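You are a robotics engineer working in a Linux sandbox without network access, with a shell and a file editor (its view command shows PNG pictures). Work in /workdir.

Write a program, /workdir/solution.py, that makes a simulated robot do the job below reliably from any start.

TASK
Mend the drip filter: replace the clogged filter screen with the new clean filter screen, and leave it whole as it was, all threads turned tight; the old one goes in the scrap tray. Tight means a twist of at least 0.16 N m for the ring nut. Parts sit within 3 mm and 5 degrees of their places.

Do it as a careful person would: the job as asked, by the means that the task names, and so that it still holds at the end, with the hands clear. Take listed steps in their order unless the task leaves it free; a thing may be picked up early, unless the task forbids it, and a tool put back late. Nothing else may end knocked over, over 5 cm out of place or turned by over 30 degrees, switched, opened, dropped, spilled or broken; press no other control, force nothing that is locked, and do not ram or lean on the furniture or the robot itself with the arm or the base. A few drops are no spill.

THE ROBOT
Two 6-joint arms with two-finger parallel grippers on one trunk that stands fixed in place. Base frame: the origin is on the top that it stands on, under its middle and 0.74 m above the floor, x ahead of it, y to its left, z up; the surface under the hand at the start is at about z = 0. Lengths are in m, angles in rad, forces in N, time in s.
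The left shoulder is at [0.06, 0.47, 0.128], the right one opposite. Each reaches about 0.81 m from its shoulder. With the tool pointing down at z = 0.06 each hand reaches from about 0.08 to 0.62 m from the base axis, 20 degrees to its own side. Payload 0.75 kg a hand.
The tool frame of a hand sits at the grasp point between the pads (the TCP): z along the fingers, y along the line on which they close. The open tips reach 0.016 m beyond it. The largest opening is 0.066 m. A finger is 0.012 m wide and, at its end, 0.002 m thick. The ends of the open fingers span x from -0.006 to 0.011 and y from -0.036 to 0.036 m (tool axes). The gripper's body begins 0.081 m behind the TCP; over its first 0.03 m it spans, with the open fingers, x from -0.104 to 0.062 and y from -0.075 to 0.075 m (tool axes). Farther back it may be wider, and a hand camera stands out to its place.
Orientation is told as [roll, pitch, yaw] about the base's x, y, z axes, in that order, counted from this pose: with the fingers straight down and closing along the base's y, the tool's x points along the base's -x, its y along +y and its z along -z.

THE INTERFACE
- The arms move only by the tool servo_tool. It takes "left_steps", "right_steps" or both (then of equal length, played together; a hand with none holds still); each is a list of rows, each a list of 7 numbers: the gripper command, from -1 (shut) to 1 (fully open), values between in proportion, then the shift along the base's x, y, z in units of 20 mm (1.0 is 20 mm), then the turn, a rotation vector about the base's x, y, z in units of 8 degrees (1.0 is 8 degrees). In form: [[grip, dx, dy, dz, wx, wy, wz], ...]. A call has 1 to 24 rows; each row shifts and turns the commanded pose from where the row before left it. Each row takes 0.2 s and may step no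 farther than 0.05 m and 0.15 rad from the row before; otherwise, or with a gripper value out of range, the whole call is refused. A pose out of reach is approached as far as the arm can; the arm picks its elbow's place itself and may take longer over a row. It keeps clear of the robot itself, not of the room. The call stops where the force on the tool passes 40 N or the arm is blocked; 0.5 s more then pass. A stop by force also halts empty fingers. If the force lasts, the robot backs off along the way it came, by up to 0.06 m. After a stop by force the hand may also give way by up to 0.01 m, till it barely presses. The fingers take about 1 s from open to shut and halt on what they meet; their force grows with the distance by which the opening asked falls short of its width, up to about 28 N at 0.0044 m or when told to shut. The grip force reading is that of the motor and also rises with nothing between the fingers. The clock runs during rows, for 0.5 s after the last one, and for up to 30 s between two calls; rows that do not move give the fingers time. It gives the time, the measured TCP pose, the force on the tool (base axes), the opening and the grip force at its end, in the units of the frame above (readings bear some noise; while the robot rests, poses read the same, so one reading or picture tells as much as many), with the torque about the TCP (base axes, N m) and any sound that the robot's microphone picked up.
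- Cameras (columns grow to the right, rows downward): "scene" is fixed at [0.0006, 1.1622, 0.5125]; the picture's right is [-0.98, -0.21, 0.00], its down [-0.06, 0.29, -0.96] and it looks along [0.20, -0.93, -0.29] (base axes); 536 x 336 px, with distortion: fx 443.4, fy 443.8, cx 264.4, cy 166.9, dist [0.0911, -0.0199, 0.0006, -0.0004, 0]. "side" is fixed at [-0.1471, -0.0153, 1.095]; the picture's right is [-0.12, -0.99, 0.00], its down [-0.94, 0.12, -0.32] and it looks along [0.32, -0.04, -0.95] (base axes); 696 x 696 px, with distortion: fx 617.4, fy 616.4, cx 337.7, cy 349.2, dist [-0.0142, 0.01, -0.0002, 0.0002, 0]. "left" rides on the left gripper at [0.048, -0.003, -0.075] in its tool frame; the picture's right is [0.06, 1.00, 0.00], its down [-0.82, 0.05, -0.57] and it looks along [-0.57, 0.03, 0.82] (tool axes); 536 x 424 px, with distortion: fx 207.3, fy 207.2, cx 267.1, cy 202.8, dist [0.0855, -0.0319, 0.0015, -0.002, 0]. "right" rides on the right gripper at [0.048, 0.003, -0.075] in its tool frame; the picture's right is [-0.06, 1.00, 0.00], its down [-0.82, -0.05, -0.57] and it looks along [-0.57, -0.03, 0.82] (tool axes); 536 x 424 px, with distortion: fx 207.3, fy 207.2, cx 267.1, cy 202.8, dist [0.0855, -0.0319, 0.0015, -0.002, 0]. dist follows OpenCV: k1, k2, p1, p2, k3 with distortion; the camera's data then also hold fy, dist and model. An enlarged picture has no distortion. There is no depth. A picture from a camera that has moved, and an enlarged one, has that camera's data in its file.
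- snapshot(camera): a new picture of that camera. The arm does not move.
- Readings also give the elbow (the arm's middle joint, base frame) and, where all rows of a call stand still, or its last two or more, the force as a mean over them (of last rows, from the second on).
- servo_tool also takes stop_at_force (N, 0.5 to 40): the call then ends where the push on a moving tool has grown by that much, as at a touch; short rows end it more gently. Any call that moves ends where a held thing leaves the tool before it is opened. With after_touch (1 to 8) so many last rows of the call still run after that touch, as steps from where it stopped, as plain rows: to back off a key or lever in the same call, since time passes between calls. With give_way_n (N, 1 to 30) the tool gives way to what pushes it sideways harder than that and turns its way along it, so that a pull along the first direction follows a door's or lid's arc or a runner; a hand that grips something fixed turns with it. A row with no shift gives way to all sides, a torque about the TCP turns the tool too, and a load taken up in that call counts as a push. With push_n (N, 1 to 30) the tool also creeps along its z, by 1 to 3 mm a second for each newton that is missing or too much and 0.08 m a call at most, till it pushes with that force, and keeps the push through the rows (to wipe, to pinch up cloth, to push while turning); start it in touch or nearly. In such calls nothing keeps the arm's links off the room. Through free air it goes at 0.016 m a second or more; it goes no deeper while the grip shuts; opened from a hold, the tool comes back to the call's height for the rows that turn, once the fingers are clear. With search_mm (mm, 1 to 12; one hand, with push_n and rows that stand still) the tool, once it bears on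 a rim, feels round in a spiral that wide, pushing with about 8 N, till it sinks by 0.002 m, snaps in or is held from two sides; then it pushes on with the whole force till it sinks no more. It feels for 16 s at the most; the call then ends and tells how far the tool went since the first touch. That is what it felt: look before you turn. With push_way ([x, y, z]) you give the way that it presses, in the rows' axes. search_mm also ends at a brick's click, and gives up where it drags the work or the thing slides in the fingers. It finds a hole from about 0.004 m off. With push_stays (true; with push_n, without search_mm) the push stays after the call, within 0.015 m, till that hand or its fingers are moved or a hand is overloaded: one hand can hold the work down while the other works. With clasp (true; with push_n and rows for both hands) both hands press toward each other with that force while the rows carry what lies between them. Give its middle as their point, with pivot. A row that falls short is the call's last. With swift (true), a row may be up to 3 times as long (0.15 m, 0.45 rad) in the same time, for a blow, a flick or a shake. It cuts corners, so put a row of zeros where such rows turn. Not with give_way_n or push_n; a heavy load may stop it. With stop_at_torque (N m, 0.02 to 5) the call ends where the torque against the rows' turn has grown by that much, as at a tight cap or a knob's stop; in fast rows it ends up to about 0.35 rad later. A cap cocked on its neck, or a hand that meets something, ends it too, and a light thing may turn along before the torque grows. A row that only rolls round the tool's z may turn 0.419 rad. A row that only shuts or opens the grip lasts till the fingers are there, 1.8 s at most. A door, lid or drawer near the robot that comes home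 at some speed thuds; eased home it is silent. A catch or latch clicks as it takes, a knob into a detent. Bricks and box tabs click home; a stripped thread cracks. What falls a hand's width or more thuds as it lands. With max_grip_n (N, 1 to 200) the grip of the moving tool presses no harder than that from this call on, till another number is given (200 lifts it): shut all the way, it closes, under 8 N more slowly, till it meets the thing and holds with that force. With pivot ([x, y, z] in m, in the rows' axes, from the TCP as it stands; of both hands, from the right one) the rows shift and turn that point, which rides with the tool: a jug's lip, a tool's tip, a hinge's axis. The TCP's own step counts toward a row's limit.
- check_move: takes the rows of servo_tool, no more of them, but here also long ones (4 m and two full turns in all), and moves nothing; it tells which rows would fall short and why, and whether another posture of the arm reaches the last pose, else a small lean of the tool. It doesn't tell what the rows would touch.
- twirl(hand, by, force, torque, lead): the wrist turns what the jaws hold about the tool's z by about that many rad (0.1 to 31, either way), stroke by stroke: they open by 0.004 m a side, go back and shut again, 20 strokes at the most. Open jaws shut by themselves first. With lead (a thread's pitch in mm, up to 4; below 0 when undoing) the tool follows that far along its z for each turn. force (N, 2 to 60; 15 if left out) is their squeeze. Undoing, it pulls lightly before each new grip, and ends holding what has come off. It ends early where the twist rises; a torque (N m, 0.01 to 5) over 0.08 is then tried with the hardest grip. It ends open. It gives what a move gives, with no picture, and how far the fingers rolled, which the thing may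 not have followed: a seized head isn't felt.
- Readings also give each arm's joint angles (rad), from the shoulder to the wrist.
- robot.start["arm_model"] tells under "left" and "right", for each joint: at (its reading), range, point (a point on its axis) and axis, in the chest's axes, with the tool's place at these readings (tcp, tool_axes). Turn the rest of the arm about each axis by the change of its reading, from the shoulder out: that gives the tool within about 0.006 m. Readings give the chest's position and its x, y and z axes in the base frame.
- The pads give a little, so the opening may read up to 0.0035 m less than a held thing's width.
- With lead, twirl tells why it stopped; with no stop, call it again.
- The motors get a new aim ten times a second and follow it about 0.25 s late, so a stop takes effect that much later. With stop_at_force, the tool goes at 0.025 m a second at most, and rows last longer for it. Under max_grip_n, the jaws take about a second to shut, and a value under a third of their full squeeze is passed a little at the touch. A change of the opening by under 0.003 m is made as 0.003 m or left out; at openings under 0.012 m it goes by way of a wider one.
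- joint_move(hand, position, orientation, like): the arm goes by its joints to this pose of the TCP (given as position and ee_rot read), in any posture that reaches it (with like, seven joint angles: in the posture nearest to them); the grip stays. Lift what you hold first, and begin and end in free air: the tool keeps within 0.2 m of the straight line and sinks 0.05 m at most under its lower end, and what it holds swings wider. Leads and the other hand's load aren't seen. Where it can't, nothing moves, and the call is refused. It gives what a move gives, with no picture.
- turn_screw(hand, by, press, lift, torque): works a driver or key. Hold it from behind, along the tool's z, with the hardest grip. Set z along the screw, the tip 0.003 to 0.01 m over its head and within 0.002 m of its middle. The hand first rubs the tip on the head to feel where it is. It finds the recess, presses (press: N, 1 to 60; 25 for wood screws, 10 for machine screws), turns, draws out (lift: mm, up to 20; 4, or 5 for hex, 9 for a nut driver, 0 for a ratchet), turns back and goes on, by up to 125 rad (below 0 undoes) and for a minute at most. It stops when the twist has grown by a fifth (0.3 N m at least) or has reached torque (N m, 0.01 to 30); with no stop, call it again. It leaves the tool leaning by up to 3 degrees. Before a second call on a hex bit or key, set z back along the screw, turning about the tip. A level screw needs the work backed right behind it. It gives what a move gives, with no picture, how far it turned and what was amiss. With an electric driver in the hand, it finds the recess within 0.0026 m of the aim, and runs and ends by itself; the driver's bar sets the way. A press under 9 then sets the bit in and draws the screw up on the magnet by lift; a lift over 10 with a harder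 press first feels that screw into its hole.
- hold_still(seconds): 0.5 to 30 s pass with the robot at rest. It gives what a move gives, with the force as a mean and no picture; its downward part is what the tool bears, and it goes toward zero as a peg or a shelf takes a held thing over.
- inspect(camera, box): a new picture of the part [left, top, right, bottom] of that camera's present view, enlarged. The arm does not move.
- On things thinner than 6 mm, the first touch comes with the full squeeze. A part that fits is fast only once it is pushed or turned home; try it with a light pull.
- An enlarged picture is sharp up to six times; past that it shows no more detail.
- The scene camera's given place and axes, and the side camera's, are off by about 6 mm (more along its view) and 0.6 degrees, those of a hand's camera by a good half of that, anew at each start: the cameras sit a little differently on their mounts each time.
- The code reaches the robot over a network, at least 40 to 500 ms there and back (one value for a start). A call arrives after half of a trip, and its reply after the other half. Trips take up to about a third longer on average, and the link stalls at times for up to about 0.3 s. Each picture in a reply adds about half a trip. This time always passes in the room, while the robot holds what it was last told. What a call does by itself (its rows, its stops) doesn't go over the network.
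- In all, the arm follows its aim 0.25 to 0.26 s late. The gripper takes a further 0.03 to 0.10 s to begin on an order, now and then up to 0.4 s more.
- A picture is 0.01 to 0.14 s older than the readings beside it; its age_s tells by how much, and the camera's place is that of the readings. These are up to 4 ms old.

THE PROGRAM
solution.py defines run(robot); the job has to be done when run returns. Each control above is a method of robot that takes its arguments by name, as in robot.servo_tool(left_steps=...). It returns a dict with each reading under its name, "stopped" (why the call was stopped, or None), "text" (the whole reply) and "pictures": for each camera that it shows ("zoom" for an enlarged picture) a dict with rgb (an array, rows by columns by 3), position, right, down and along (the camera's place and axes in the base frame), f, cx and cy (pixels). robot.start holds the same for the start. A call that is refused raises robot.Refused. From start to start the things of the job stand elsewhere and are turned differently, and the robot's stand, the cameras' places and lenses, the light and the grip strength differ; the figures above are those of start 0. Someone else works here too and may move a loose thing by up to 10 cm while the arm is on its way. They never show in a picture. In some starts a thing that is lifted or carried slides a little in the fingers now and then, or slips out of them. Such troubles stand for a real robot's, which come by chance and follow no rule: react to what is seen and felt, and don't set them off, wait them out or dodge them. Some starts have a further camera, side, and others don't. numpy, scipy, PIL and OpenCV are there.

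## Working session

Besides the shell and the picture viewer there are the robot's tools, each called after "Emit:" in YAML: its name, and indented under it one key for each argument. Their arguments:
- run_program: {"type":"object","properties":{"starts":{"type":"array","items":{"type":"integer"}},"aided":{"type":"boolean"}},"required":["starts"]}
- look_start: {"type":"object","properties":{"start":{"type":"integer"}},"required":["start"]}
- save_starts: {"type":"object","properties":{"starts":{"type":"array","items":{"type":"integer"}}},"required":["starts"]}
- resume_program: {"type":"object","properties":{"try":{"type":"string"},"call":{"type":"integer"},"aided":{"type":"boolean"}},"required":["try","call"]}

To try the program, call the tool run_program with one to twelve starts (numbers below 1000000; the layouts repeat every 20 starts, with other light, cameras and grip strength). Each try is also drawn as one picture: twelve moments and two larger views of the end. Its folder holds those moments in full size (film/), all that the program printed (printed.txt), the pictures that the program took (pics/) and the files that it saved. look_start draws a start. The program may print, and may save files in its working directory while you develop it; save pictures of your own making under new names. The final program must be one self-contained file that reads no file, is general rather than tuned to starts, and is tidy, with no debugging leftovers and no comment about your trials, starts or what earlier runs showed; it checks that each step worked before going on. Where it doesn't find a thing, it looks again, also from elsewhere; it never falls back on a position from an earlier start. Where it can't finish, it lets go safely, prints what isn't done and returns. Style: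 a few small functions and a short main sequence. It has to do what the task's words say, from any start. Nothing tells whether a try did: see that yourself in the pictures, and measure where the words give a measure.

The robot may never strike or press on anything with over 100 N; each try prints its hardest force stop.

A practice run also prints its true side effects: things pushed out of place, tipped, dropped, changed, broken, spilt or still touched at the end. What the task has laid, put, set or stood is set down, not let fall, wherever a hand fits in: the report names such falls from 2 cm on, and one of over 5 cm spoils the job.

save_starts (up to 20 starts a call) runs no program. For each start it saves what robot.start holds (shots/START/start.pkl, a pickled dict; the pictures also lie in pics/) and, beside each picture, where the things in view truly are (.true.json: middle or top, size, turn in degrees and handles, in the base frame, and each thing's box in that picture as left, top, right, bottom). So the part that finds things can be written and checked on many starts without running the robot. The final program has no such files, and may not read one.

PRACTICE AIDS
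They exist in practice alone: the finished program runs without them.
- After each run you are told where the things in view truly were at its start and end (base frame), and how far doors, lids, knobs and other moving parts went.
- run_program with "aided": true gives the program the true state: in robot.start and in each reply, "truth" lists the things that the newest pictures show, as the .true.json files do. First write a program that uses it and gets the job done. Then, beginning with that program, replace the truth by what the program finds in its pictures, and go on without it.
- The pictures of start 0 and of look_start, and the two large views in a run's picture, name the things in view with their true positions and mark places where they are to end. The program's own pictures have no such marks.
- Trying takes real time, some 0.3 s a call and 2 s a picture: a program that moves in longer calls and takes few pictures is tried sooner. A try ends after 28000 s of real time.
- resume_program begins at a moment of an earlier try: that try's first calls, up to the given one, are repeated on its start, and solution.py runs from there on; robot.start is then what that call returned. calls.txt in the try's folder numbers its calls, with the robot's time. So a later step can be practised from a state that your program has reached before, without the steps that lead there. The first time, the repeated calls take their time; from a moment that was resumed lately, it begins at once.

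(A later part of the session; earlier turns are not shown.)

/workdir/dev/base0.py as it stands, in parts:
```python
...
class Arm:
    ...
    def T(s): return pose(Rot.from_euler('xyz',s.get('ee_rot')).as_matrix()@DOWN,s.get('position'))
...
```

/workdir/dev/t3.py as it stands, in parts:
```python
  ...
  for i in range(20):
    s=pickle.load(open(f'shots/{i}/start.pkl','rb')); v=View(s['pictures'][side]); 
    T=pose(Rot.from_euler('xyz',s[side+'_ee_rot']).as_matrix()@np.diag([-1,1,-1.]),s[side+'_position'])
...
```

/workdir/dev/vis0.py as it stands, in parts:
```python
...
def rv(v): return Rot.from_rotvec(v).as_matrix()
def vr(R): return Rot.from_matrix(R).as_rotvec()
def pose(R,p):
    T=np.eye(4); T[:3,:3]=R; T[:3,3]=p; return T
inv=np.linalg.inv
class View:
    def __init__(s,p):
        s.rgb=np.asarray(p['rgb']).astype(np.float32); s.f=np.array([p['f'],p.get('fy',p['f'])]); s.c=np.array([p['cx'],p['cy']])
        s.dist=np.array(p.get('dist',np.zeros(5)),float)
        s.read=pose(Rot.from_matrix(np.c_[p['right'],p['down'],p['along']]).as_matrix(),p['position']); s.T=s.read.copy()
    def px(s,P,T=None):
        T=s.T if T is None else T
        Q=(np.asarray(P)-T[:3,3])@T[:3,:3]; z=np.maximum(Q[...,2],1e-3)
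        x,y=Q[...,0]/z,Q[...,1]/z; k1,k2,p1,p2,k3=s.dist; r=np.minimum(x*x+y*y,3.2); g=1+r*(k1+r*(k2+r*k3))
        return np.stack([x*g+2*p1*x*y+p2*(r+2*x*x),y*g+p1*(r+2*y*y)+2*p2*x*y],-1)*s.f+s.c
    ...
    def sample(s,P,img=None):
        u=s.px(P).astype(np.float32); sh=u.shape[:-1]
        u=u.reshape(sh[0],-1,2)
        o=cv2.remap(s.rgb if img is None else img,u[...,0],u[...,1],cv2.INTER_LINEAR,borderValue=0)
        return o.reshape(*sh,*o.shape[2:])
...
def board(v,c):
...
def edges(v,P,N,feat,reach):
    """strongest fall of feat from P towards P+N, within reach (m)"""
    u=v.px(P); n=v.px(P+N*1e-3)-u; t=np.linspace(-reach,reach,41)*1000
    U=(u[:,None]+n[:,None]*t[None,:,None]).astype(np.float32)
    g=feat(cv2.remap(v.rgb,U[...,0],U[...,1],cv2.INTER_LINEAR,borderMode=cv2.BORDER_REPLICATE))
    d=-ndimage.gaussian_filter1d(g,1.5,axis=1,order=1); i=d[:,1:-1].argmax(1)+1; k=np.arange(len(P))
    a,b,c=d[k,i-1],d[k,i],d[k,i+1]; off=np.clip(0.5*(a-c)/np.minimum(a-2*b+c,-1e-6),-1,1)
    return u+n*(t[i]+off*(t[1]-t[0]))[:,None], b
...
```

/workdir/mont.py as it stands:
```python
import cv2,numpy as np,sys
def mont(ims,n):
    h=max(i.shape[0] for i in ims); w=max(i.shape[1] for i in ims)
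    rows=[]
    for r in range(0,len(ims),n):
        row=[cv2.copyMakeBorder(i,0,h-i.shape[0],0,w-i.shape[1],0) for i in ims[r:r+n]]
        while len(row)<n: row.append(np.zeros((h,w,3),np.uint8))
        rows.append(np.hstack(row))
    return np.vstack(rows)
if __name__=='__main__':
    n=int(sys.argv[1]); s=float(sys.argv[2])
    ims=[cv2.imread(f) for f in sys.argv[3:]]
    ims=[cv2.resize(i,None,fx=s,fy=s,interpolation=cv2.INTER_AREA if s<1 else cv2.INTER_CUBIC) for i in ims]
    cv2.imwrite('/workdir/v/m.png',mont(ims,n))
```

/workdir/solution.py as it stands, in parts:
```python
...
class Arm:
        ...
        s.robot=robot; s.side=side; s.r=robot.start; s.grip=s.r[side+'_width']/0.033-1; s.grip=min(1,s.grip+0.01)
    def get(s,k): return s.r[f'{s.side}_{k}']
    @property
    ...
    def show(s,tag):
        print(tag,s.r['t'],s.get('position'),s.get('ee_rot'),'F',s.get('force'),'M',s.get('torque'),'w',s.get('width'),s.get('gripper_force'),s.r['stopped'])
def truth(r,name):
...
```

View /workdir/v/m.png

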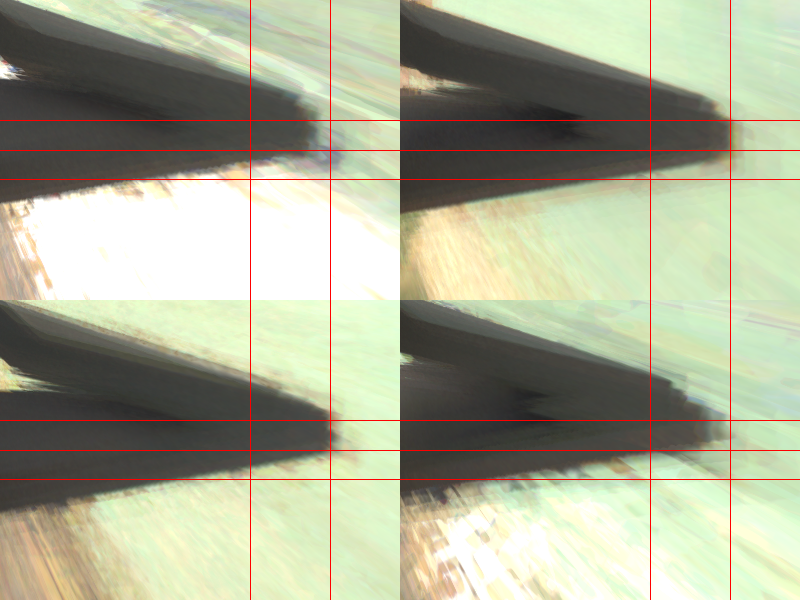

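```bash
cd /workdir; cat >> dev/vis0.py <<'E'
def MN(sg):
    al=np.array([-0.574,0.0345*sg,0.818]); ri=np.array([0.0602*sg,0.998,0]); al/=np.linalg.norm(al); ri-=al*(ri@al); ri/=np.linalg.norm(ri)
    return pose(np.c_[ri,np.cross(al,ri),al],[0.048,-0.003*sg,-0.075])
def dark(c): return -np.log(c.mean(-1)+25)
FING=np.array([-0.0037,0.14,0.0135,-0.25,0.0155,0.0])
def finger_edges(g=FING,w=0.033):
    P=[];N=[]
    for s in (-1,1):
        for z in np.linspace(-0.02,0.012,12): P.append([g[0]+g[1]*z,s*w,z]); N.append([-1,0,g[1]])
        for z in np.linspace(-0.006,0.011,10): P.append([g[2]+g[3]*z,s*(w+0.002+(0.016-z)*0.25),z]); N.append([1,0,-g[3]])
        for x in np.linspace(0.001,0.007,8): P.append([x,s*w,g[4]+g[5]*x]); N.append([-g[5],0,1])
    N=np.array(N); return np.array(P),N/np.linalg.norm(N,axis=1)[:,None]
E
cat > dev/t4.py <<'E'
import pickle,sys; sys.path.insert(0,'dev'); sys.path.insert(0,'.')
from vis0 import *
from mont import mont
np.set_printoptions(suppress=True,precision=2,linewidth=200)
V=[]
for side,sg in (('left',1),('right',-1)):
  for i in range(20):
    s=pickle.load(open(f'shots/{i}/start.pkl','rb')); v=View(s['pictures'][side]); v.T=MN(sg); V.append(v)
g=np.array([-0.0037,0.14,0.0115,-0.15,0.0155,0.0])
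P,N=finger_edges(g)
a=np.arange(-0.009,0.0091,0.001); D=np.stack(np.meshgrid(a,a,a),-1).reshape(-1,3)
t=[]
for v in V:
    d=dark(v.rgb); sc=np.clip(v.sample(P+D[:,None]-N*0.001,d)-v.sample(P+D[:,None]+N*0.001,d),-.2,.5).mean(1)
    t.append(D[sc.argmax()])
t=np.array(t); print(t.mean(0)*1000,t.std(0)*1000)
for it in range(4):
    ob=[]
    for v,tt in zip(V,t):
        P,N=finger_edges(g); u,s=edges(v,P+tt,N,dark,0.002); n=v.px(P+tt+N*1e-3)-v.px(P+tt)
        # image normal
        tan=np.cross(N,[0,1,0]); e=v.px(P+tt+tan*1e-3)-v.px(P+tt); nn=e[:,::-1]*[1,-1]; nn/=np.linalg.norm(nn,axis=1)[:,None]
        ob.append((u,nn,s>0.02))
    def res(x):
        P,N=finger_edges(x[:6]); T=x[6:].reshape(-1,3)
        return np.concatenate([((v.px(P+tt)-u)*nn).sum(1)*ok for v,tt,(u,nn,ok) in zip(V,T,ob)]+[T.mean(0)[[0,2]]*1e4])
    s=least_squares(res,np.r_[g,t.ravel()],loss='soft_l1',f_scale=.3,max_nfev=10,x_scale='jac'); g=s.x[:6]; t=s.x[6:].reshape(-1,3)
    print(g.round(4).tolist(),np.median(abs(s.fun)),t[:20].mean(0)*1000,t[20:].mean(0)*1000,t.std(0)*1000,abs(t).max(0)*1000)
ims=[]
for k in (0,5,9,25,29,30):
    v=V[k]; im=cv2.resize(v.rgb[130:240,140:400].astype(np.uint8)[...,::-1],None,fx=2.5,fy=2.5,interpolation=cv2.INTER_CUBIC)
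    for u in v.px(finger_edges(g)[0]+t[k]): cv2.circle(im,tuple(int(x) for x in (u-[140,130]+.5)*2.5),1,(0,0,255),-1)
    ims.append(im); print(k,t[k]*1000)
cv2.imwrite('v/m.png',mont(ims,2))
E
python3 dev/t4.py
```

```text
[ 1.02  0.07 -0.33] [2.35 2.02 2.71]
[-0.0027, 0.1712, 0.013, -0.2499, 0.0145, -0.0029] 0.24350554524357376 [-0.73 -0.56  0.3 ] [ 0.75  0.66 -0.3 ] [2.44 2.06 2.62] [4.69 5.13 6.87]
[-0.0027, 0.1717, 0.0129, -0.2537, 0.0144, -0.0042] 0.24572588117174485 [-0.72 -0.57  0.29] [ 0.72  0.65 -0.29] [2.43 2.07 2.55] [4.61 5.21 6.92]
[-0.0027, 0.1712, 0.0129, -0.2541, 0.0144, -0.0029] 0.2523578411206102 [-0.71 -0.58  0.29] [ 0.71  0.64 -0.28] [2.43 2.08 2.56] [4.61 5.23 6.94]
[-0.0027, 0.1715, 0.0129, -0.2542, 0.0144, -0.0009] 0.25646486172676247 [-0.72 -0.58  0.29] [ 0.72  0.64 -0.29] [2.43 2.07 2.56] [4.61 5.2  6.96]
0 [-3.15 -1.85  1.14]
5 [-2.96  3.36 -3.02]
9 [ 1.25 -2.44  1.84]
25 [-1.56 -0.3   1.66]
29 [-4.61  1.9   0.76]
30 [ 2.2  -2.06  2.35]
```

View /workdir/v/m.png

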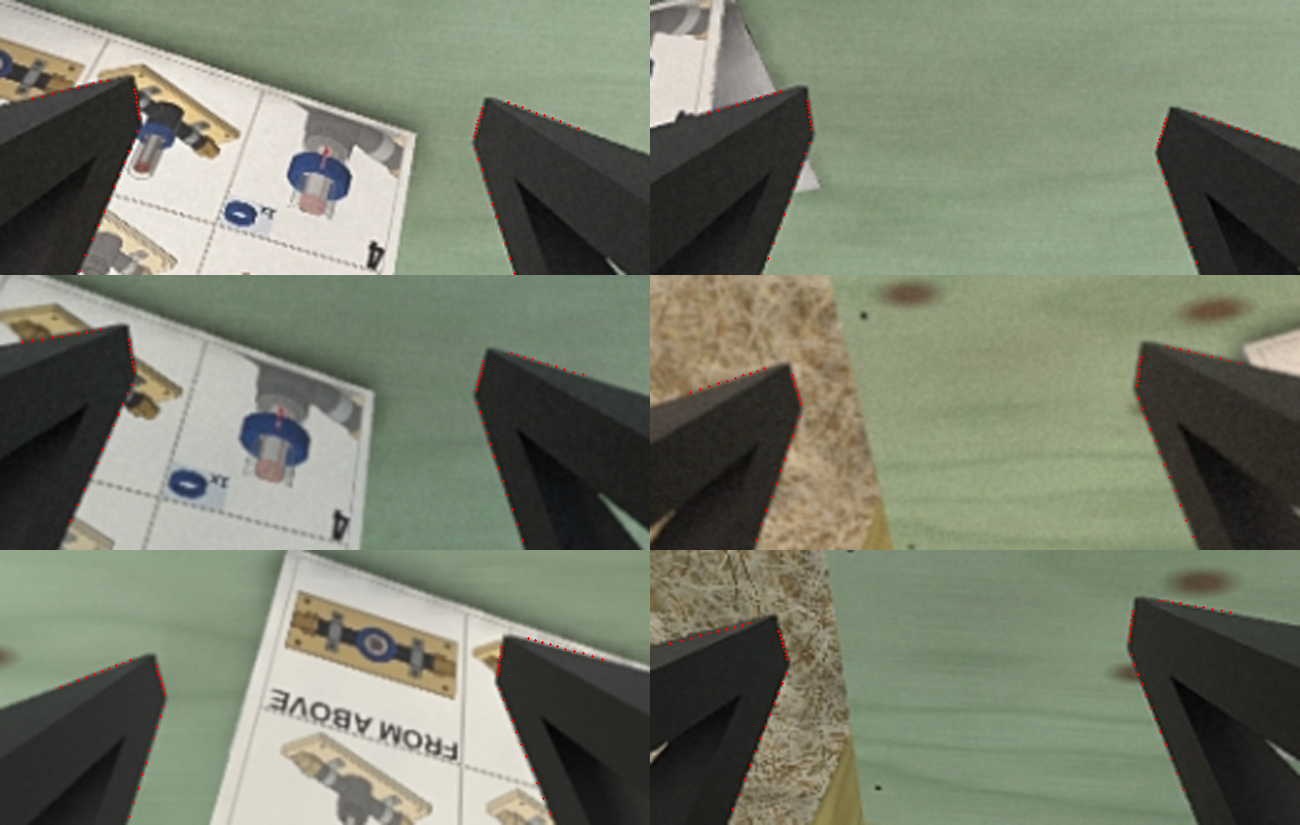

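```bash
cd /workdir; sed -i 's/^FING=.*/FING=np.array([-0.0027,0.1715,0.0129,-0.254,0.0144,0.0])/' dev/vis0.py; cat > dev/arm0.py <<'E'
import pickle
np.set_printoptions(suppress=True,precision=2,linewidth=200)
DOWN=np.diag([-1.,1,-1])
def down(yaw=0,tilt=0): return rv([0,0,yaw])@rv([0,-tilt,0])@DOWN
def fingers(v,sg):
    v.T=MN(sg); P,N=finger_edges()
    a=np.arange(-0.010,0.0101,0.001); D=np.stack(np.meshgrid(a,a,a),-1).reshape(-1,3)
    d=dark(v.rgb); sc=np.clip(v.sample(P+D[:,None]-N*0.001,d)-v.sample(P+D[:,None]+N*0.001,d),-.2,.5).mean(1)
    t=D[sc.argmax()]
    for it in range(2):
        u,s=edges(v,P+t,N,dark,0.002)
        e=v.px(P+t+np.cross(N,[0,1,0])*1e-3)-v.px(P+t); nn=e[:,::-1]*[1,-1]; nn/=np.linalg.norm(nn,axis=1)[:,None]
        t=least_squares(lambda t:((v.px(P+t)-u)*nn).sum(1)*(s>0.02),t,loss='soft_l1',f_scale=.3,x_scale=1e-3).x
    return pose(np.eye(3),-t)@MN(sg)
class Arm:
    def __init__(s,robot,side):
        s.robot=robot; s.side=side; s.sg=1 if side=='left' else -1; s.r=robot.start; s.grip=1 if s.r[side+'_width']>0.064 else -1; s.E=np.eye(4); s.M=MN(s.sg)
    def get(s,k): return s.r[f'{s.side}_{k}']
    @property
    def T(s): return pose(Rot.from_euler('xyz',s.get('ee_rot')).as_matrix()@DOWN,s.get('position'))
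    @property
    def true(s): return s.E@s.T
    def rows(s,rows,**kw):
        s.r=s.robot.servo_tool(**{s.side+'_steps':[[float(x) for x in r] for r in rows]},**kw); return s.r
    def shift(s,d,w=(0,0,0),step=0.025,turn=0.12,still=0,**kw):
        d=np.array(d,float); w=np.array(w,float)
        n=max(1,int(np.ceil(max(np.linalg.norm(d)/step,np.linalg.norm(w)/turn))))
        R=[[s.grip,*(d/n/0.02),*(w/n/np.radians(8))]]*n+[[s.grip,0,0,0,0,0,0]]*still
        for i in range(0,len(R),24):
            s.rows(R[i:i+24],**kw)
            if s.r['stopped']: break
        return s.r
    def err(s,T):
        G=inv(s.E)@T; C=s.T; return G[:3,3]-C[:3,3],vr(G[:3,:3]@C[:3,:3].T)
    def go(s,T,**kw): return s.shift(*s.err(T),**kw)
    def settle(s,T,tol=0.0007,n=8):
        log=[]
        for i in range(n):
            d,w=s.err(T); log.append((round(float(np.linalg.norm(d)*1000),1),round(float(np.degrees(np.linalg.norm(w))),1)))
            if np.linalg.norm(d)<tol and np.linalg.norm(w)<tol*12: break
            s.shift(d,w,still=1)
        print('   settle',log)
    def set_grip(s,g,**kw):
        s.grip=g; return s.rows([[g,0,0,0,0,0,0]],**kw)
    def show(s,tag):
        print(tag,s.r['t'],np.array(s.get('position'))*1000,s.get('ee_rot'),'F',s.get('force'),'M',s.get('torque'),'w',s.get('width'),s.get('gripper_force'),s.r['stopped'],
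          {k:v for k,v in s.r.items() if not k.startswith(('left','right','chest')) and k not in('t','text','stopped','truth','pictures')})
    def look(s,box=None):
        r=s.robot.inspect(camera=s.side,box=box) if box else s.robot.snapshot(camera=s.side); s.tr=r
        v=View(r['pictures']['zoom' if box else s.side]); v.T=s.E@v.read@inv(MN(s.sg))@s.M; v.read=v.T.copy(); return v
    def fix(s,c,box=None):
        v=s.look(box); r=board(v,c)
        if r is None: print('   no fix'); return v
        old=s.true; s.E=v.T@inv(s.M)@inv(s.T); T=s.true
        print('   fix',r[0].sum(),round(float(r[2].max()),2),'true',(T[:3,3]-c)*1000,'tilt',np.degrees(T[:2,2]),'jump',(T[:3,3]-old[:3,3])*1000)
        return v
def truth(r,name):
    for t in r.get('truth',[]):
        if t['name']==name and 'centre' in t: return t
def tell(r):
    print('   truth',[(t['name'][:7],t['centre'],t['yaw'],t['tilt']) for t in r.get('truth',[]) if t['name'][:4] not in('scra','drip')])
E
cat > exp.py <<'E'
def run(robot):
    c=np.array(truth(robot.start,'ring nut')['centre']); c[2]=0
    a=Arm(robot,'left'); a.M=fingers(View(robot.start['pictures']['left']),1); print(a.M[:3,3])
    at=lambda z:pose(down(),c+[0.002,0,z])
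    a.go(at(0.22))
    for z in (0.21,0.21,0.17,0.14,0.118,0.118,0.094):
        a.settle(at(z)); a.fix(c); a.show(z)
    robot.inspect(camera='scene',box=[235,120,315,220])
    a.set_grip(-1); a.show('grip'); a.fix(c)
    a.r=robot.twirl(hand='left',by=-3.0,lead=-2,force=25); print(a.r['text']); tell(a.r)
    a.fix(c); tell(a.tr)
    robot.inspect(camera='scene',box=[235,120,315,220])
E
cat dev/vis0.py dev/arm0.py exp.py > solution.py
```

```text
(no output)
```

Emit:
run_program:
  starts: [0]
  aided: true

```text
start 0: the program ran to its end; ended at 111 s after 58 calls; force stops 0; side effects: filter nut is still touched; picture: runs/005_start0/film.png
truly, at the start (base frame, m): clean filter screen middle [0.189, -0.101, 0.043], turned 174.0 degrees; filter bowl middle [0.22, 0.05, 0.128], turned -90.0 degrees; ring nut middle [0.22, 0.05, 0.084], turned -90.0 degrees; clogged filter screen middle [0.22, 0.05, 0.121], turned -90.0 degrees; scrap tray top [0.21, 0.27, 0.004], turned -90.0 degrees; scrap tray middle [0.21, 0.27, 0.014], turned -90.0 degrees; drip filter leaflet middle [0.497, 0.131, 0.133], turned -105.0 degrees
truly, at the end (base frame, m): clean filter screen middle [0.189, -0.101, 0.043], turned 174.0 degrees; filter bowl middle [0.22, 0.05, 0.128], turned -34.0 degrees; ring nut middle [0.22, 0.05, 0.085], turned -27.0 degrees; clogged filter screen middle [0.22, 0.05, 0.121], turned -90.0 degrees; scrap tray top [0.21, 0.27, 0.004], turned -90.0 degrees; scrap tray middle [0.21, 0.27, 0.014], turned -90.0 degrees; drip filter leaflet middle [0.497, 0.131, 0.133], turned -105.0 degrees
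0.2), (1.1, 0.3)]
   fix 8 0.23 true [  5.86   1.65 140.33] tilt [0.14 0.03] jump [ 2.78  1.74 -0.12]
0.14 26.6 [232.9  51.2 138.3] [0.065, -0.089, -0.033] F [3.1, -8.3, -1.0] M [-0.27, 0.02, 0.0] w 0.0659 0.0 None {}
   settle [(22.7, 0.6), (9.3, 0.9), (2.8, 0.8), (2.9, 0.5), (3.9, 0.8), (3.3, 0.6), (2.1, 0.1), (1.8, 0.2)]
   fix 6 0.2 true [  4.74   0.5  116.69] tilt [0.1  0.08] jump [ 2.17  1.33 -0.24]
0.118 35.8 [231.6  50.3 114.6] [0.065, -0.084, -0.047] F [2.3, -7.4, -2.1] M [-0.08, -0.11, -0.02] w 0.0659 0.0 None {}
   settle [(3.1, 0.2), (3.0, 0.4), (1.7, 0.3), (1.3, 0.2), (1.2, 0.4), (2.0, 0.1), (2.1, 0.1), (2.1, 0.1)]
   fix 6 0.25 true [  1.31  -0.33 119.6 ] tilt [ 0.16 -0.3 ] jump [-0.54  0.02 -0.4 ]
0.118 45.0 [228.4  49.4 117.6] [0.06, -0.085, -0.051] F [-3.0, 9.0, -0.3] M [0.27, -0.02, 0.04] w 0.0659 0.2 None {}
   settle [(25.6, 0.4), (4.6, 1.1), (2.1, 0.5), (1.8, 0.3), (1.8, 0.4), (1.6, 0.4), (1.5, 0.3), (1.4, 0.2)]
   fix 4 0.25 true [ 5.12  1.34 94.91] tilt [-0.6   0.19] jump [ 3.49  1.33 -0.41]
0.094 54.2 [230.8  51.2  93.5] [0.066, -0.084, -0.052] F [-2.3, 1.4, 15.2] M [-0.11, 0.04, 0.11] w 0.0659 0.2 None {}
grip 56.5 [230.8  49.9  93.5] [0.061, -0.084, -0.054] F [-3.9, 2.7, 12.4] M [-0.5, -0.06, 0.02] w 0.058 27.9 None {}
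   fix 4 0.22 true [ 5.3  -0.12 94.87] tilt [-0.7  -0.15] jump [ 0.11 -0.16 -0.12]
t: 110.5
left_position: [0.228, 0.0495, 0.0965]
left_ee_rot: [-0.033, -0.103, 1.37]
left_force: [-1.6, 0.9, 4.2]
left_torque: [-0.19, 0.05, -0.04]
left_width: 0.058
left_gripper_force: 24.5
left_joint angles: [1.227, 0.426, 0.0, 1.421, -0.082, 1.367, 2.615]
left_elbow: [0.1199, 0.3022, 0.3771]
right_position: [0.3008, -0.471, 0.3247]
right_ee_rot: [0.0, 0.017, 0.0]
right_force: [0.8, 0.3, 0.7]
right_torque: [0.0, -0.01, 0.02]
right_width: 0.0659
right_gripper_force: 0.0
right_joint angles: [-0.003, -0.33, 0.0, 1.585, 0.0, 1.904, -0.003]
right_elbow: [0.019, -0.4698, 0.4309]
chest position: [-0.0001, 0.0001, 0.1278]
chest axes: [[1.0, 0.0, 0.0], [0.0, 1.0, 0.0], [0.0, 0.0, 1.0]]
fingers rolled: -1.1
strokes: 4
stopped: the arm has no room for the strokes
   truth [('clean f', [0.189, -0.101, 0.043], 174.0, 0), ('filter ', [0.22, 0.05, 0.128], -34.0, 0), ('ring nu', [0.22, 0.05, 0.085], -27.0, 0), ('clogged', [0.22, 0.05, 0.121], -90.0, 0)]
   no fix
   truth [('clean f', [0.189, -0.101, 0.043], 174.0, 0), ('filter ', [0.22, 0.05, 0.128], -34.0, 0), ('ring nu', [0.22, 0.05, 0.085], -27.0, 0), ('clogged', [0.22, 0.05, 0.121], -90.0, 0)]
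```

```bash
cd /workdir; head -12 runs/005_start0/printed.txt; ls runs/005_start0/pics/*png | tail -9; python3 mont.py 3 1 $(ls runs/005_start0/pics/*png | tail -6)
```

```text
[ 0.05 -0.   -0.08]
   settle [(8.6, 0.7), (5.1, 0.9), (1.9, 0.2), (2.1, 0.2), (2.3, 0.5), (2.3, 0.3), (0.9, 0.4), (1.5, 0.3)]
   fix 8 0.14 true [ -5.13  -0.58 213.69] tilt [-4.7  -3.84] jump [-7.33 -0.08  4.29]
0.21 11.9 [222.2  49.5 209.4] [0.0, 0.0, 0.002] F [1.3, -4.6, -0.8] M [-0.15, -0.18, 0.04] w 0.0659 0.0 None {}
   settle [(8.1, 6.2), (7.2, 0.8), (0.3, 0.4)]
   fix 8 0.11 true [  2.1    1.26 208.36] tilt [0.14 0.32] jump [ 0.21  1.01 -1.79]
0.21 14.5 [229.5  50.4 206.5] [0.068, -0.089, -0.025] F [-3.4, 10.7, -3.3] M [0.21, 0.15, 0.02] w 0.0659 0.1 None {}
   settle [(38.4, 0.4), (3.9, 0.4), (0.5, 0.3)]
   fix 8 0.2 true [  5.7    1.64 170.38] tilt [-0.12 -0.24] jump [3.54 2.09 0.25]
0.17 17.3 [232.9  51.  168.4] [0.059, -0.086, -0.016] F [0.5, -2.8, 4.2] M [0.2, 0.02, 0.01] w 0.0659 0.1 None {}
   settle [(30.7, 1.0), (1.4, 0.4), (4.3, 0.3), (4.9, 0.7), (2.9, 0.6), (1.5, 0.4), (1.2, 0.2), (1.1, 0.3)]
   fix 8 0.23 true [  5.86   1.65 140.33] tilt [0.14 0.03] jump [ 2.78  1.74 -0.12]
runs/005_start0/pics/019_left.png
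runs/005_start0/pics/029_left.png
runs/005_start0/pics/040_left.png
runs/005_start0/pics/051_left.png
runs/005_start0/pics/061_left.png
runs/005_start0/pics/062_zoom.png
runs/005_start0/pics/065_left.png
runs/005_start0/pics/068_left.png
runs/005_start0/pics/069_zoom.png
```

View /workdir/v/m.png

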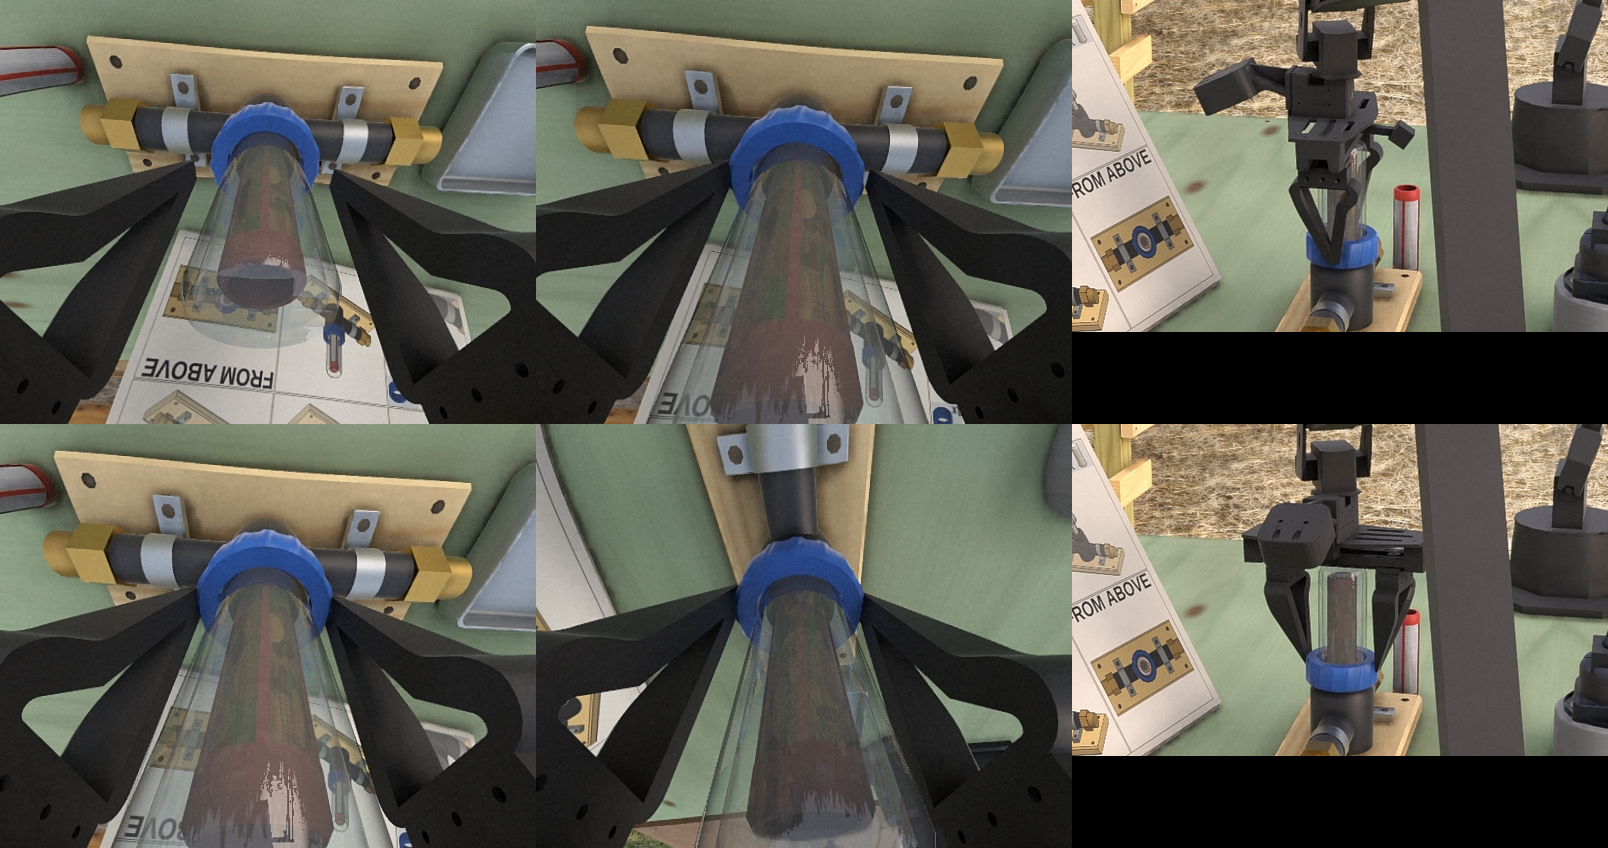

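```bash
cd /workdir; python3 - <<'E'
s=open('dev/arm0.py').read()
s=s.replace("def true(s): return s.E@s.T","def true(s): return s.corr(s.T)\n    def corr(s,T): return pose(s.E[:3,:3]@T[:3,:3],T[:3,3]+s.E[:3,3])")
s=s.replace("G=inv(s.E)@T; C=s.T; return G[:3,3]-C[:3,3],vr(G[:3,:3]@C[:3,:3].T)","C=s.true; return T[:3,3]-C[:3,3],s.E[:3,:3].T@vr(T[:3,:3]@C[:3,:3].T)")
s=s.replace("v.T=s.E@v.read@inv(MN(s.sg))@s.M;","v.T=s.corr(v.read@inv(MN(s.sg)))@s.M;")
s=s.replace("s.E=v.T@inv(s.M)@inv(s.T); T=s.true","T=v.T@inv(s.M); s.E=pose(T[:3,:3]@s.T[:3,:3].T,T[:3,3]-s.T[:3,3])")
open('dev/arm0.py','w').write(s)
E
cat > exp.py <<'E'
def run(robot):
    c=np.array(truth(robot.start,'ring nut')['centre']); c[2]=0
    a=Arm(robot,'left'); a.M=fingers(View(robot.start['pictures']['left']),1); print(a.M[:3,3]*1000)
    def at(z,yaw=-0.5,x=0.001):
        R=down(yaw); return pose(R,c+[0,0,z]-R[:,0]*x)
    a.go(at(0.22))
    for z in (0.21,0.21,0.14,0.12,0.097):
        a.settle(at(z),n=5); a.fix(c); a.show(z)
    a.go(at(0.097,-1.2)); a.show('turned')
    for k in range(3):
        a.r=robot.twirl(hand='left',by=-7.0,lead=-3,force=25); a.show('twirl'); tell(a.r); print(a.get('joint angles'))
        a.look(); tell(a.tr)
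        robot.inspect(camera='scene',box=[235,120,315,220])
        if 'off' in a.r['text']: break
E
cat dev/vis0.py dev/arm0.py exp.py > solution.py
```

```text
(no output)
```

Emit:
run_program:
  starts: [0]
  aided: true

```text
start 0: the program ran to its end; ended at 98 s after 41 calls; force stops 0; side effects: filter bowl is still touched; filter nut is still touched; picture: runs/006_start0/film.png
truly, at the start (base frame, m): clean filter screen middle [0.189, -0.101, 0.043], turned 174.0 degrees; filter bowl middle [0.22, 0.05, 0.128], turned -90.0 degrees; ring nut middle [0.22, 0.05, 0.084], turned -90.0 degrees; clogged filter screen middle [0.22, 0.05, 0.121], turned -90.0 degrees; scrap tray top [0.21, 0.27, 0.004], turned -90.0 degrees; scrap tray middle [0.21, 0.27, 0.014], turned -90.0 degrees; drip filter leaflet middle [0.497, 0.131, 0.133], turned -105.0 degrees
truly, at the end (base frame, m): clean filter screen middle [0.189, -0.101, 0.043], turned 174.0 degrees; filter bowl middle [0.223, 0.051, 0.129], turned -66.0 degrees; ring nut middle [0.22, 0.05, 0.087], turned -128.0 degrees; clogged filter screen middle [0.22, 0.05, 0.121], turned -90.0 degrees; scrap tray top [0.21, 0.27, 0.004], turned -90.0 degrees; scrap tray middle [0.21, 0.27, 0.014], turned -90.0 degrees; drip filter leaflet middle [0.497, 0.131, 0.133], turned -105.0 degrees
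settle [(19.8, 1.4), (7.8, 1.1), (0.7, 0.1), (1.2, 0.1), (2.7, 0.4)]
   fix 5 0.23 true [  2.09   0.27 117.92] tilt [-0.31  0.42] jump [ 0.83 -0.47  0.18]
0.12 26.8 [229.9  50.4 115.7] [0.1, -0.026, -0.541] F [-3.8, 10.7, -2.2] M [-0.2, -0.16, -0.06] w 0.0659 0.0 None {}
   settle [(21.0, 0.6), (6.3, 0.6), (1.0, 0.4), (0.7, 0.2), (1.1, 0.2)]
   fix 4 0.1 true [-0.24 -0.1  95.74] tilt [ 1.03 -0.25] jump [-0.83  0.63 -0.18]
0.097 32.7 [228.4  49.4  93.7] [0.098, -0.035, -0.545] F [0.5, -3.7, 4.3] M [0.19, 0.0, -0.04] w 0.0659 0.1 None {}
turned 35.0 [227.8  50.4  93.7] [0.075, 0.056, -1.244] F [-3.8, 11.8, -0.5] M [-0.19, -0.03, 0.01] w 0.0659 0.0 None {}
twirl 91.7 [232.6  52.9 110.2] [-0.054, -0.075, 1.848] F [0.5, -0.9, 3.2] M [0.24, 0.06, 0.03] w 0.0461 22.8 the grip shut on nothing {'fingers rolled': -5.76, 'strokes': 3}
   truth [('clean f', [0.189, -0.101, 0.043], 174.0, 0), ('filter ', [0.222, 0.051, 0.129], -67.0, 3), ('ring nu', [0.22, 0.05, 0.087], -127.0, 0), ('clogged', [0.22, 0.05, 0.121], -90.0, 0)]
[1.204, 0.408, 0.0, 1.401, -0.061, 1.403, 3.063]
   truth [('clean f', [0.189, -0.101, 0.043], 174.0, 0), ('filter ', [0.222, 0.051, 0.129], -67.0, 3), ('ring nu', [0.22, 0.05, 0.087], -127.0, 0), ('clogged', [0.22, 0.05, 0.121], -90.0, 0)]
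twirl 94.4 [232.8  52.7 110.2] [-0.052, -0.075, 1.84] F [0.2, -1.9, 3.1] M [0.24, -0.02, 0.0] w 0.0461 27.6 the jaws are shut, and hold nothing {'fingers rolled': 0.0, 'strokes': 0}
   truth [('clean f', [0.189, -0.101, 0.043], 174.0, 0), ('filter ', [0.222, 0.051, 0.129], -67.0, 3), ('ring nu', [0.22, 0.05, 0.087], -128.0, 0), ('clogged', [0.22, 0.05, 0.121], -90.0, 0)]
[1.204, 0.408, 0.0, 1.401, -0.061, 1.401, 3.053]
   truth [('clean f', [0.189, -0.101, 0.043], 174.0, 0), ('filter ', [0.222, 0.051, 0.129], -67.0, 3), ('ring nu', [0.22, 0.05, 0.087], -128.0, 0), ('clogged', [0.22, 0.05, 0.121], -90.0, 0)]
twirl 97.2 [232.8  52.4 110.2] [-0.052, -0.073, 1.836] F [0.4, -1.7, 2.1] M [0.22, -0.01, -0.01] w 0.0461 28.0 the jaws are shut, and hold nothing {'fingers rolled': 0.0, 'strokes': 0}
   truth [('clean f', [0.189, -0.101, 0.043], 174.0, 0), ('filter ', [0.222, 0.051, 0.129], -66.0, 3), ('ring nu', [0.22, 0.05, 0.087], -128.0, 0), ('clogged', [0.22, 0.05, 0.121], -90.0, 0)]
[1.204, 0.408, 0.0, 1.401, -0.061, 1.4, 3.049]
   truth [('clean f', [0.189, -0.101, 0.043], 174.0, 0), ('filter ', [0.222, 0.051, 0.129], -66.0, 3), ('ring nu', [0.22, 0.05, 0.087], -128.0, 0), ('clogged', [0.22, 0.05, 0.121], -90.0, 0)]
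```

```bash
cd /workdir; cat runs/006_start0/printed.txt | cut -c1-260 | head -16
```

```text
[ 51.15  -1.17 -76.2 ]
   settle [(9.2, 0.3), (2.0, 0.1), (2.2, 0.2), (4.5, 0.5), (4.7, 0.5)]
   fix 8 0.22 true [ -6.66  -0.41 213.54] tilt [-5.05 -3.65] jump [-6.56 -0.51  4.14]
0.21 8.7 [219.9  50.1 209.4] [0.002, 0.002, -0.495] F [4.2, -11.2, 1.3] M [0.15, 0.13, 0.01] w 0.0659 0.1 None {}
   settle [(8.3, 6.4), (10.6, 1.2), (1.8, 0.4), (1.7, 0.3), (2.2, 0.2)]
   fix 8 0.26 true [ -1.02  -1.11 208.13] tilt [-0.09  0.06] jump [-0.75  0.9  -1.92]
0.21 14.5 [226.3  48.5 205.9] [0.098, -0.042, -0.523] F [0.2, 0.1, -0.2] M [0.2, 0.04, 0.04] w 0.0659 0.2 None {}
   settle [(68.2, 0.2), (6.6, 0.9), (1.1, 0.2), (2.8, 0.5), (2.5, 0.4)]
   fix 5 0.16 true [ -0.34  -1.05 139.74] tilt [0.66 0.08] jump [-1.32 -0.04 -0.19]
0.14 20.9 [228.3  48.6 137.7] [0.099, -0.043, -0.52] F [-3.1, 10.2, -3.1] M [-0.01, -0.12, -0.08] w 0.0659 0.1 None {}
   settle [(19.8, 1.4), (7.8, 1.1), (0.7, 0.1), (1.2, 0.1), (2.7, 0.4)]
   fix 5 0.23 true [  2.09   0.27 117.92] tilt [-0.31  0.42] jump [ 0.83 -0.47  0.18]
0.12 26.8 [229.9  50.4 115.7] [0.1, -0.026, -0.541] F [-3.8, 10.7, -2.2] M [-0.2, -0.16, -0.06] w 0.0659 0.0 None {}
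   settle [(21.0, 0.6), (6.3, 0.6), (1.0, 0.4), (0.7, 0.2), (1.1, 0.2)]
   fix 4 0.1 true [-0.24 -0.1  95.74] tilt [ 1.03 -0.25] jump [-0.83  0.63 -0.18]
0.097 32.7 [228.4  49.4  93.7] [0.098, -0.035, -0.545] F [0.5, -3.7, 4.3] M [0.19, 0.0, -0.04] w 0.0659 0.1 None {}
```

```bash
cd /workdir; python3 mont.py 2 1 $(ls runs/006_start0/pics/*png | tail -2)
```

```text
(no output)
```

View /workdir/v/m.png

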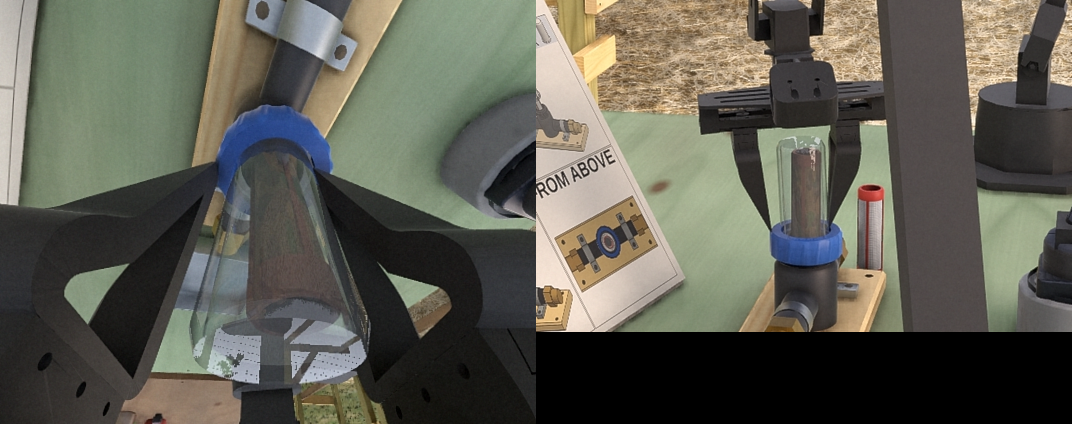

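```bash
cd /workdir; cat > exp.py <<'E'
def run(robot):
    c=np.array(truth(robot.start,'ring nut')['centre']); c[2]=0
    a=Arm(robot,'left'); a.M=fingers(View(robot.start['pictures']['left']),1)
    def at(z,yaw=-2.9,x=0.001):
        R=down(yaw); return pose(R,c+[0,0,z]-R[:,0]*x)
    a.go(at(0.22,-1.5)); a.go(at(0.22))
    for z in (0.21,0.21,0.14,0.12):
        a.settle(at(z),n=4); a.fix(c); a.show(z)
    zn=0.084
    for k in range(9):
        a.settle(at(zn+0.011),n=4); a.fix(c); a.settle(at(zn+0.011),n=3)
        a.set_grip(-1); a.show('grip')
        ax=-a.T[:3,2]
        a.shift([0,0,0.0015],ax*3.1,turn=0.3,still=1); a.show('turned'); a.fix(c); tell(a.tr)
        a.shift([0,0,0.004],still=2); a.show('pulled'); a.fix(c); tell(a.tr)
        z2=truth(a.tr,'ring nut')['centre'][2]
        if z2>0.101: break
        a.shift([0,0,-0.004],still=1)
        a.set_grip(1); a.look(); zn=truth(a.tr,'ring nut')['centre'][2]
        a.shift([0,0,0],-ax*3.1,turn=0.3,still=1); a.show('back')
    robot.inspect(camera='scene',box=[235,120,315,220])
E
cat dev/vis0.py dev/arm0.py exp.py > solution.py
```

```text
(no output)
```

Emit:
run_program:
  starts: [0]
  aided: true

```text
start 0: the program ran to its end; ended at 207 s after 173 calls; force stops 0; side effects: none; picture: runs/007_start0/film.png
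truly, at the start (base frame, m): clean filter screen middle [0.189, -0.101, 0.043], turned 174.0 degrees; filter bowl middle [0.22, 0.05, 0.128], turned -90.0 degrees; ring nut middle [0.22, 0.05, 0.084], turned -90.0 degrees; clogged filter screen middle [0.22, 0.05, 0.121], turned -90.0 degrees; scrap tray top [0.21, 0.27, 0.004], turned -90.0 degrees; scrap tray middle [0.21, 0.27, 0.014], turned -90.0 degrees; drip filter leaflet middle [0.497, 0.131, 0.133], turned -105.0 degrees
truly, at the end (base frame, m): clean filter screen middle [0.189, -0.101, 0.043], turned 174.0 degrees; filter bowl middle [0.22, 0.05, 0.128], turned 158.0 degrees; ring nut middle [0.22, 0.05, 0.093], turned -27.0 degrees; clogged filter screen middle [0.22, 0.05, 0.121], turned -90.0 degrees; scrap tray top [0.21, 0.27, 0.004], turned -90.0 degrees; scrap tray middle [0.21, 0.27, 0.014], turned -90.0 degrees; drip filter leaflet middle [0.497, 0.131, 0.133], turned -105.0 degrees
7, -2.951] F [3.8, -12.2, 1.0] M [0.26, 0.01, 0.0] w 0.0659 0.0 None {}
   settle [(7.1, 3.3), (2.7, 0.4), (0.7, 0.0), (0.6, 0.0)]
   fix 4 0.1 true [  0.98   0.96 104.82] tilt [-2.57 -1.68] jump [1.91 1.06 1.42]
   settle [(2.4, 3.1), (3.1, 0.3), (3.4, 0.3)]
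grip 175.7 [226.4  48.3 105.2] [-0.052, 0.129, -2.958] F [-3.0, 12.8, -0.1] M [-0.23, -0.02, -0.01] w 0.0572 27.9 None {}
turned 178.8 [228.4  48.  107.1] [0.1, -0.127, 0.14] F [-2.5, 8.5, 1.8] M [0.21, 0.09, 0.01] w 0.0572 28.2 None {}
   fix 5 0.38 true [  1.49  -0.63 108.24] tilt [0.96 3.25] jump [-0.59  0.22 -1.58]
   truth [('clean f', [0.189, -0.101, 0.043], 174.0, 0), ('filter ', [0.219, 0.05, 0.128], 158.0, 0), ('ring nu', [0.22, 0.05, 0.095], 154.0, 5), ('clogged', [0.22, 0.05, 0.121], -90.0, 0)]
pulled 180.4 [227.9  48.  107.4] [0.1, -0.125, 0.14] F [-3.0, 7.4, -2.9] M [-0.19, -0.19, -0.08] w 0.0572 28.1 None {}
   fix 5 0.36 true [  0.89  -0.87 108.38] tilt [0.9  3.34] jump [-0.1  -0.24 -0.16]
   truth [('clean f', [0.189, -0.101, 0.043], 174.0, 0), ('filter ', [0.219, 0.05, 0.128], 158.0, 0), ('ring nu', [0.219, 0.049, 0.095], 154.0, 5), ('clogged', [0.22, 0.05, 0.121], -90.0, 0)]
back 186.3 [224.6  44.3  98.3] [-0.061, 0.129, -2.962] F [4.1, -16.4, 0.0] M [0.22, 0.03, -0.01] w 0.0659 0.0 None {}
   settle [(6.6, 2.1), (0.8, 0.1), (0.9, 0.1), (0.9, 0.2)]
   fix 4 0.03 true [ -0.54   1.95 105.9 ] tilt [-1.64 -0.79] jump [0.57 0.31 1.22]
   settle [(2.9, 1.9), (5.6, 0.8), (3.1, 0.4)]
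grip 195.9 [225.4  47.9 103. ] [-0.052, 0.131, -2.956] F [-1.6, 2.5, 5.5] M [0.06, 0.06, 0.01] w 0.0576 28.2 None {}
turned 199.0 [229.4  48.9 104.6] [0.079, -0.133, 0.145] F [-1.5, 10.2, 0.8] M [-0.34, -0.12, -0.1] w 0.0576 27.7 None {}
   fix 4 0.06 true [  0.63  -1.14 105.86] tilt [2.84 2.98] jump [-2.33 -1.48 -0.93]
   truth [('clean f', [0.189, -0.101, 0.043], 174.0, 0), ('filter ', [0.22, 0.05, 0.128], 158.0, 0), ('ring nu', [0.219, 0.05, 0.095], -27.0, 4), ('clogged', [0.22, 0.05, 0.121], -90.0, 0)]
pulled 200.7 [229.5  48.9 104.8] [0.081, -0.133, 0.147] F [-0.8, 9.2, -2.1] M [-0.33, -0.21, -0.11] w 0.0576 27.5 None {}
   fix 4 0.08 true [  0.64  -1.1  106.1 ] tilt [2.76 3.07] jump [-0.08  0.04  0.03]
   truth [('clean f', [0.189, -0.101, 0.043], 174.0, 0), ('filter ', [0.22, 0.05, 0.128], 158.0, 0), ('ring nu', [0.219, 0.05, 0.095], -27.0, 4), ('clogged', [0.22, 0.05, 0.121], -90.0, 0)]
back 206.6 [224.3  47.2  95.4] [-0.067, 0.129, -2.959] F [2.3, -8.4, -1.0] M [0.08, -0.08, -0.02] w 0.0659 0.0 None {}
```

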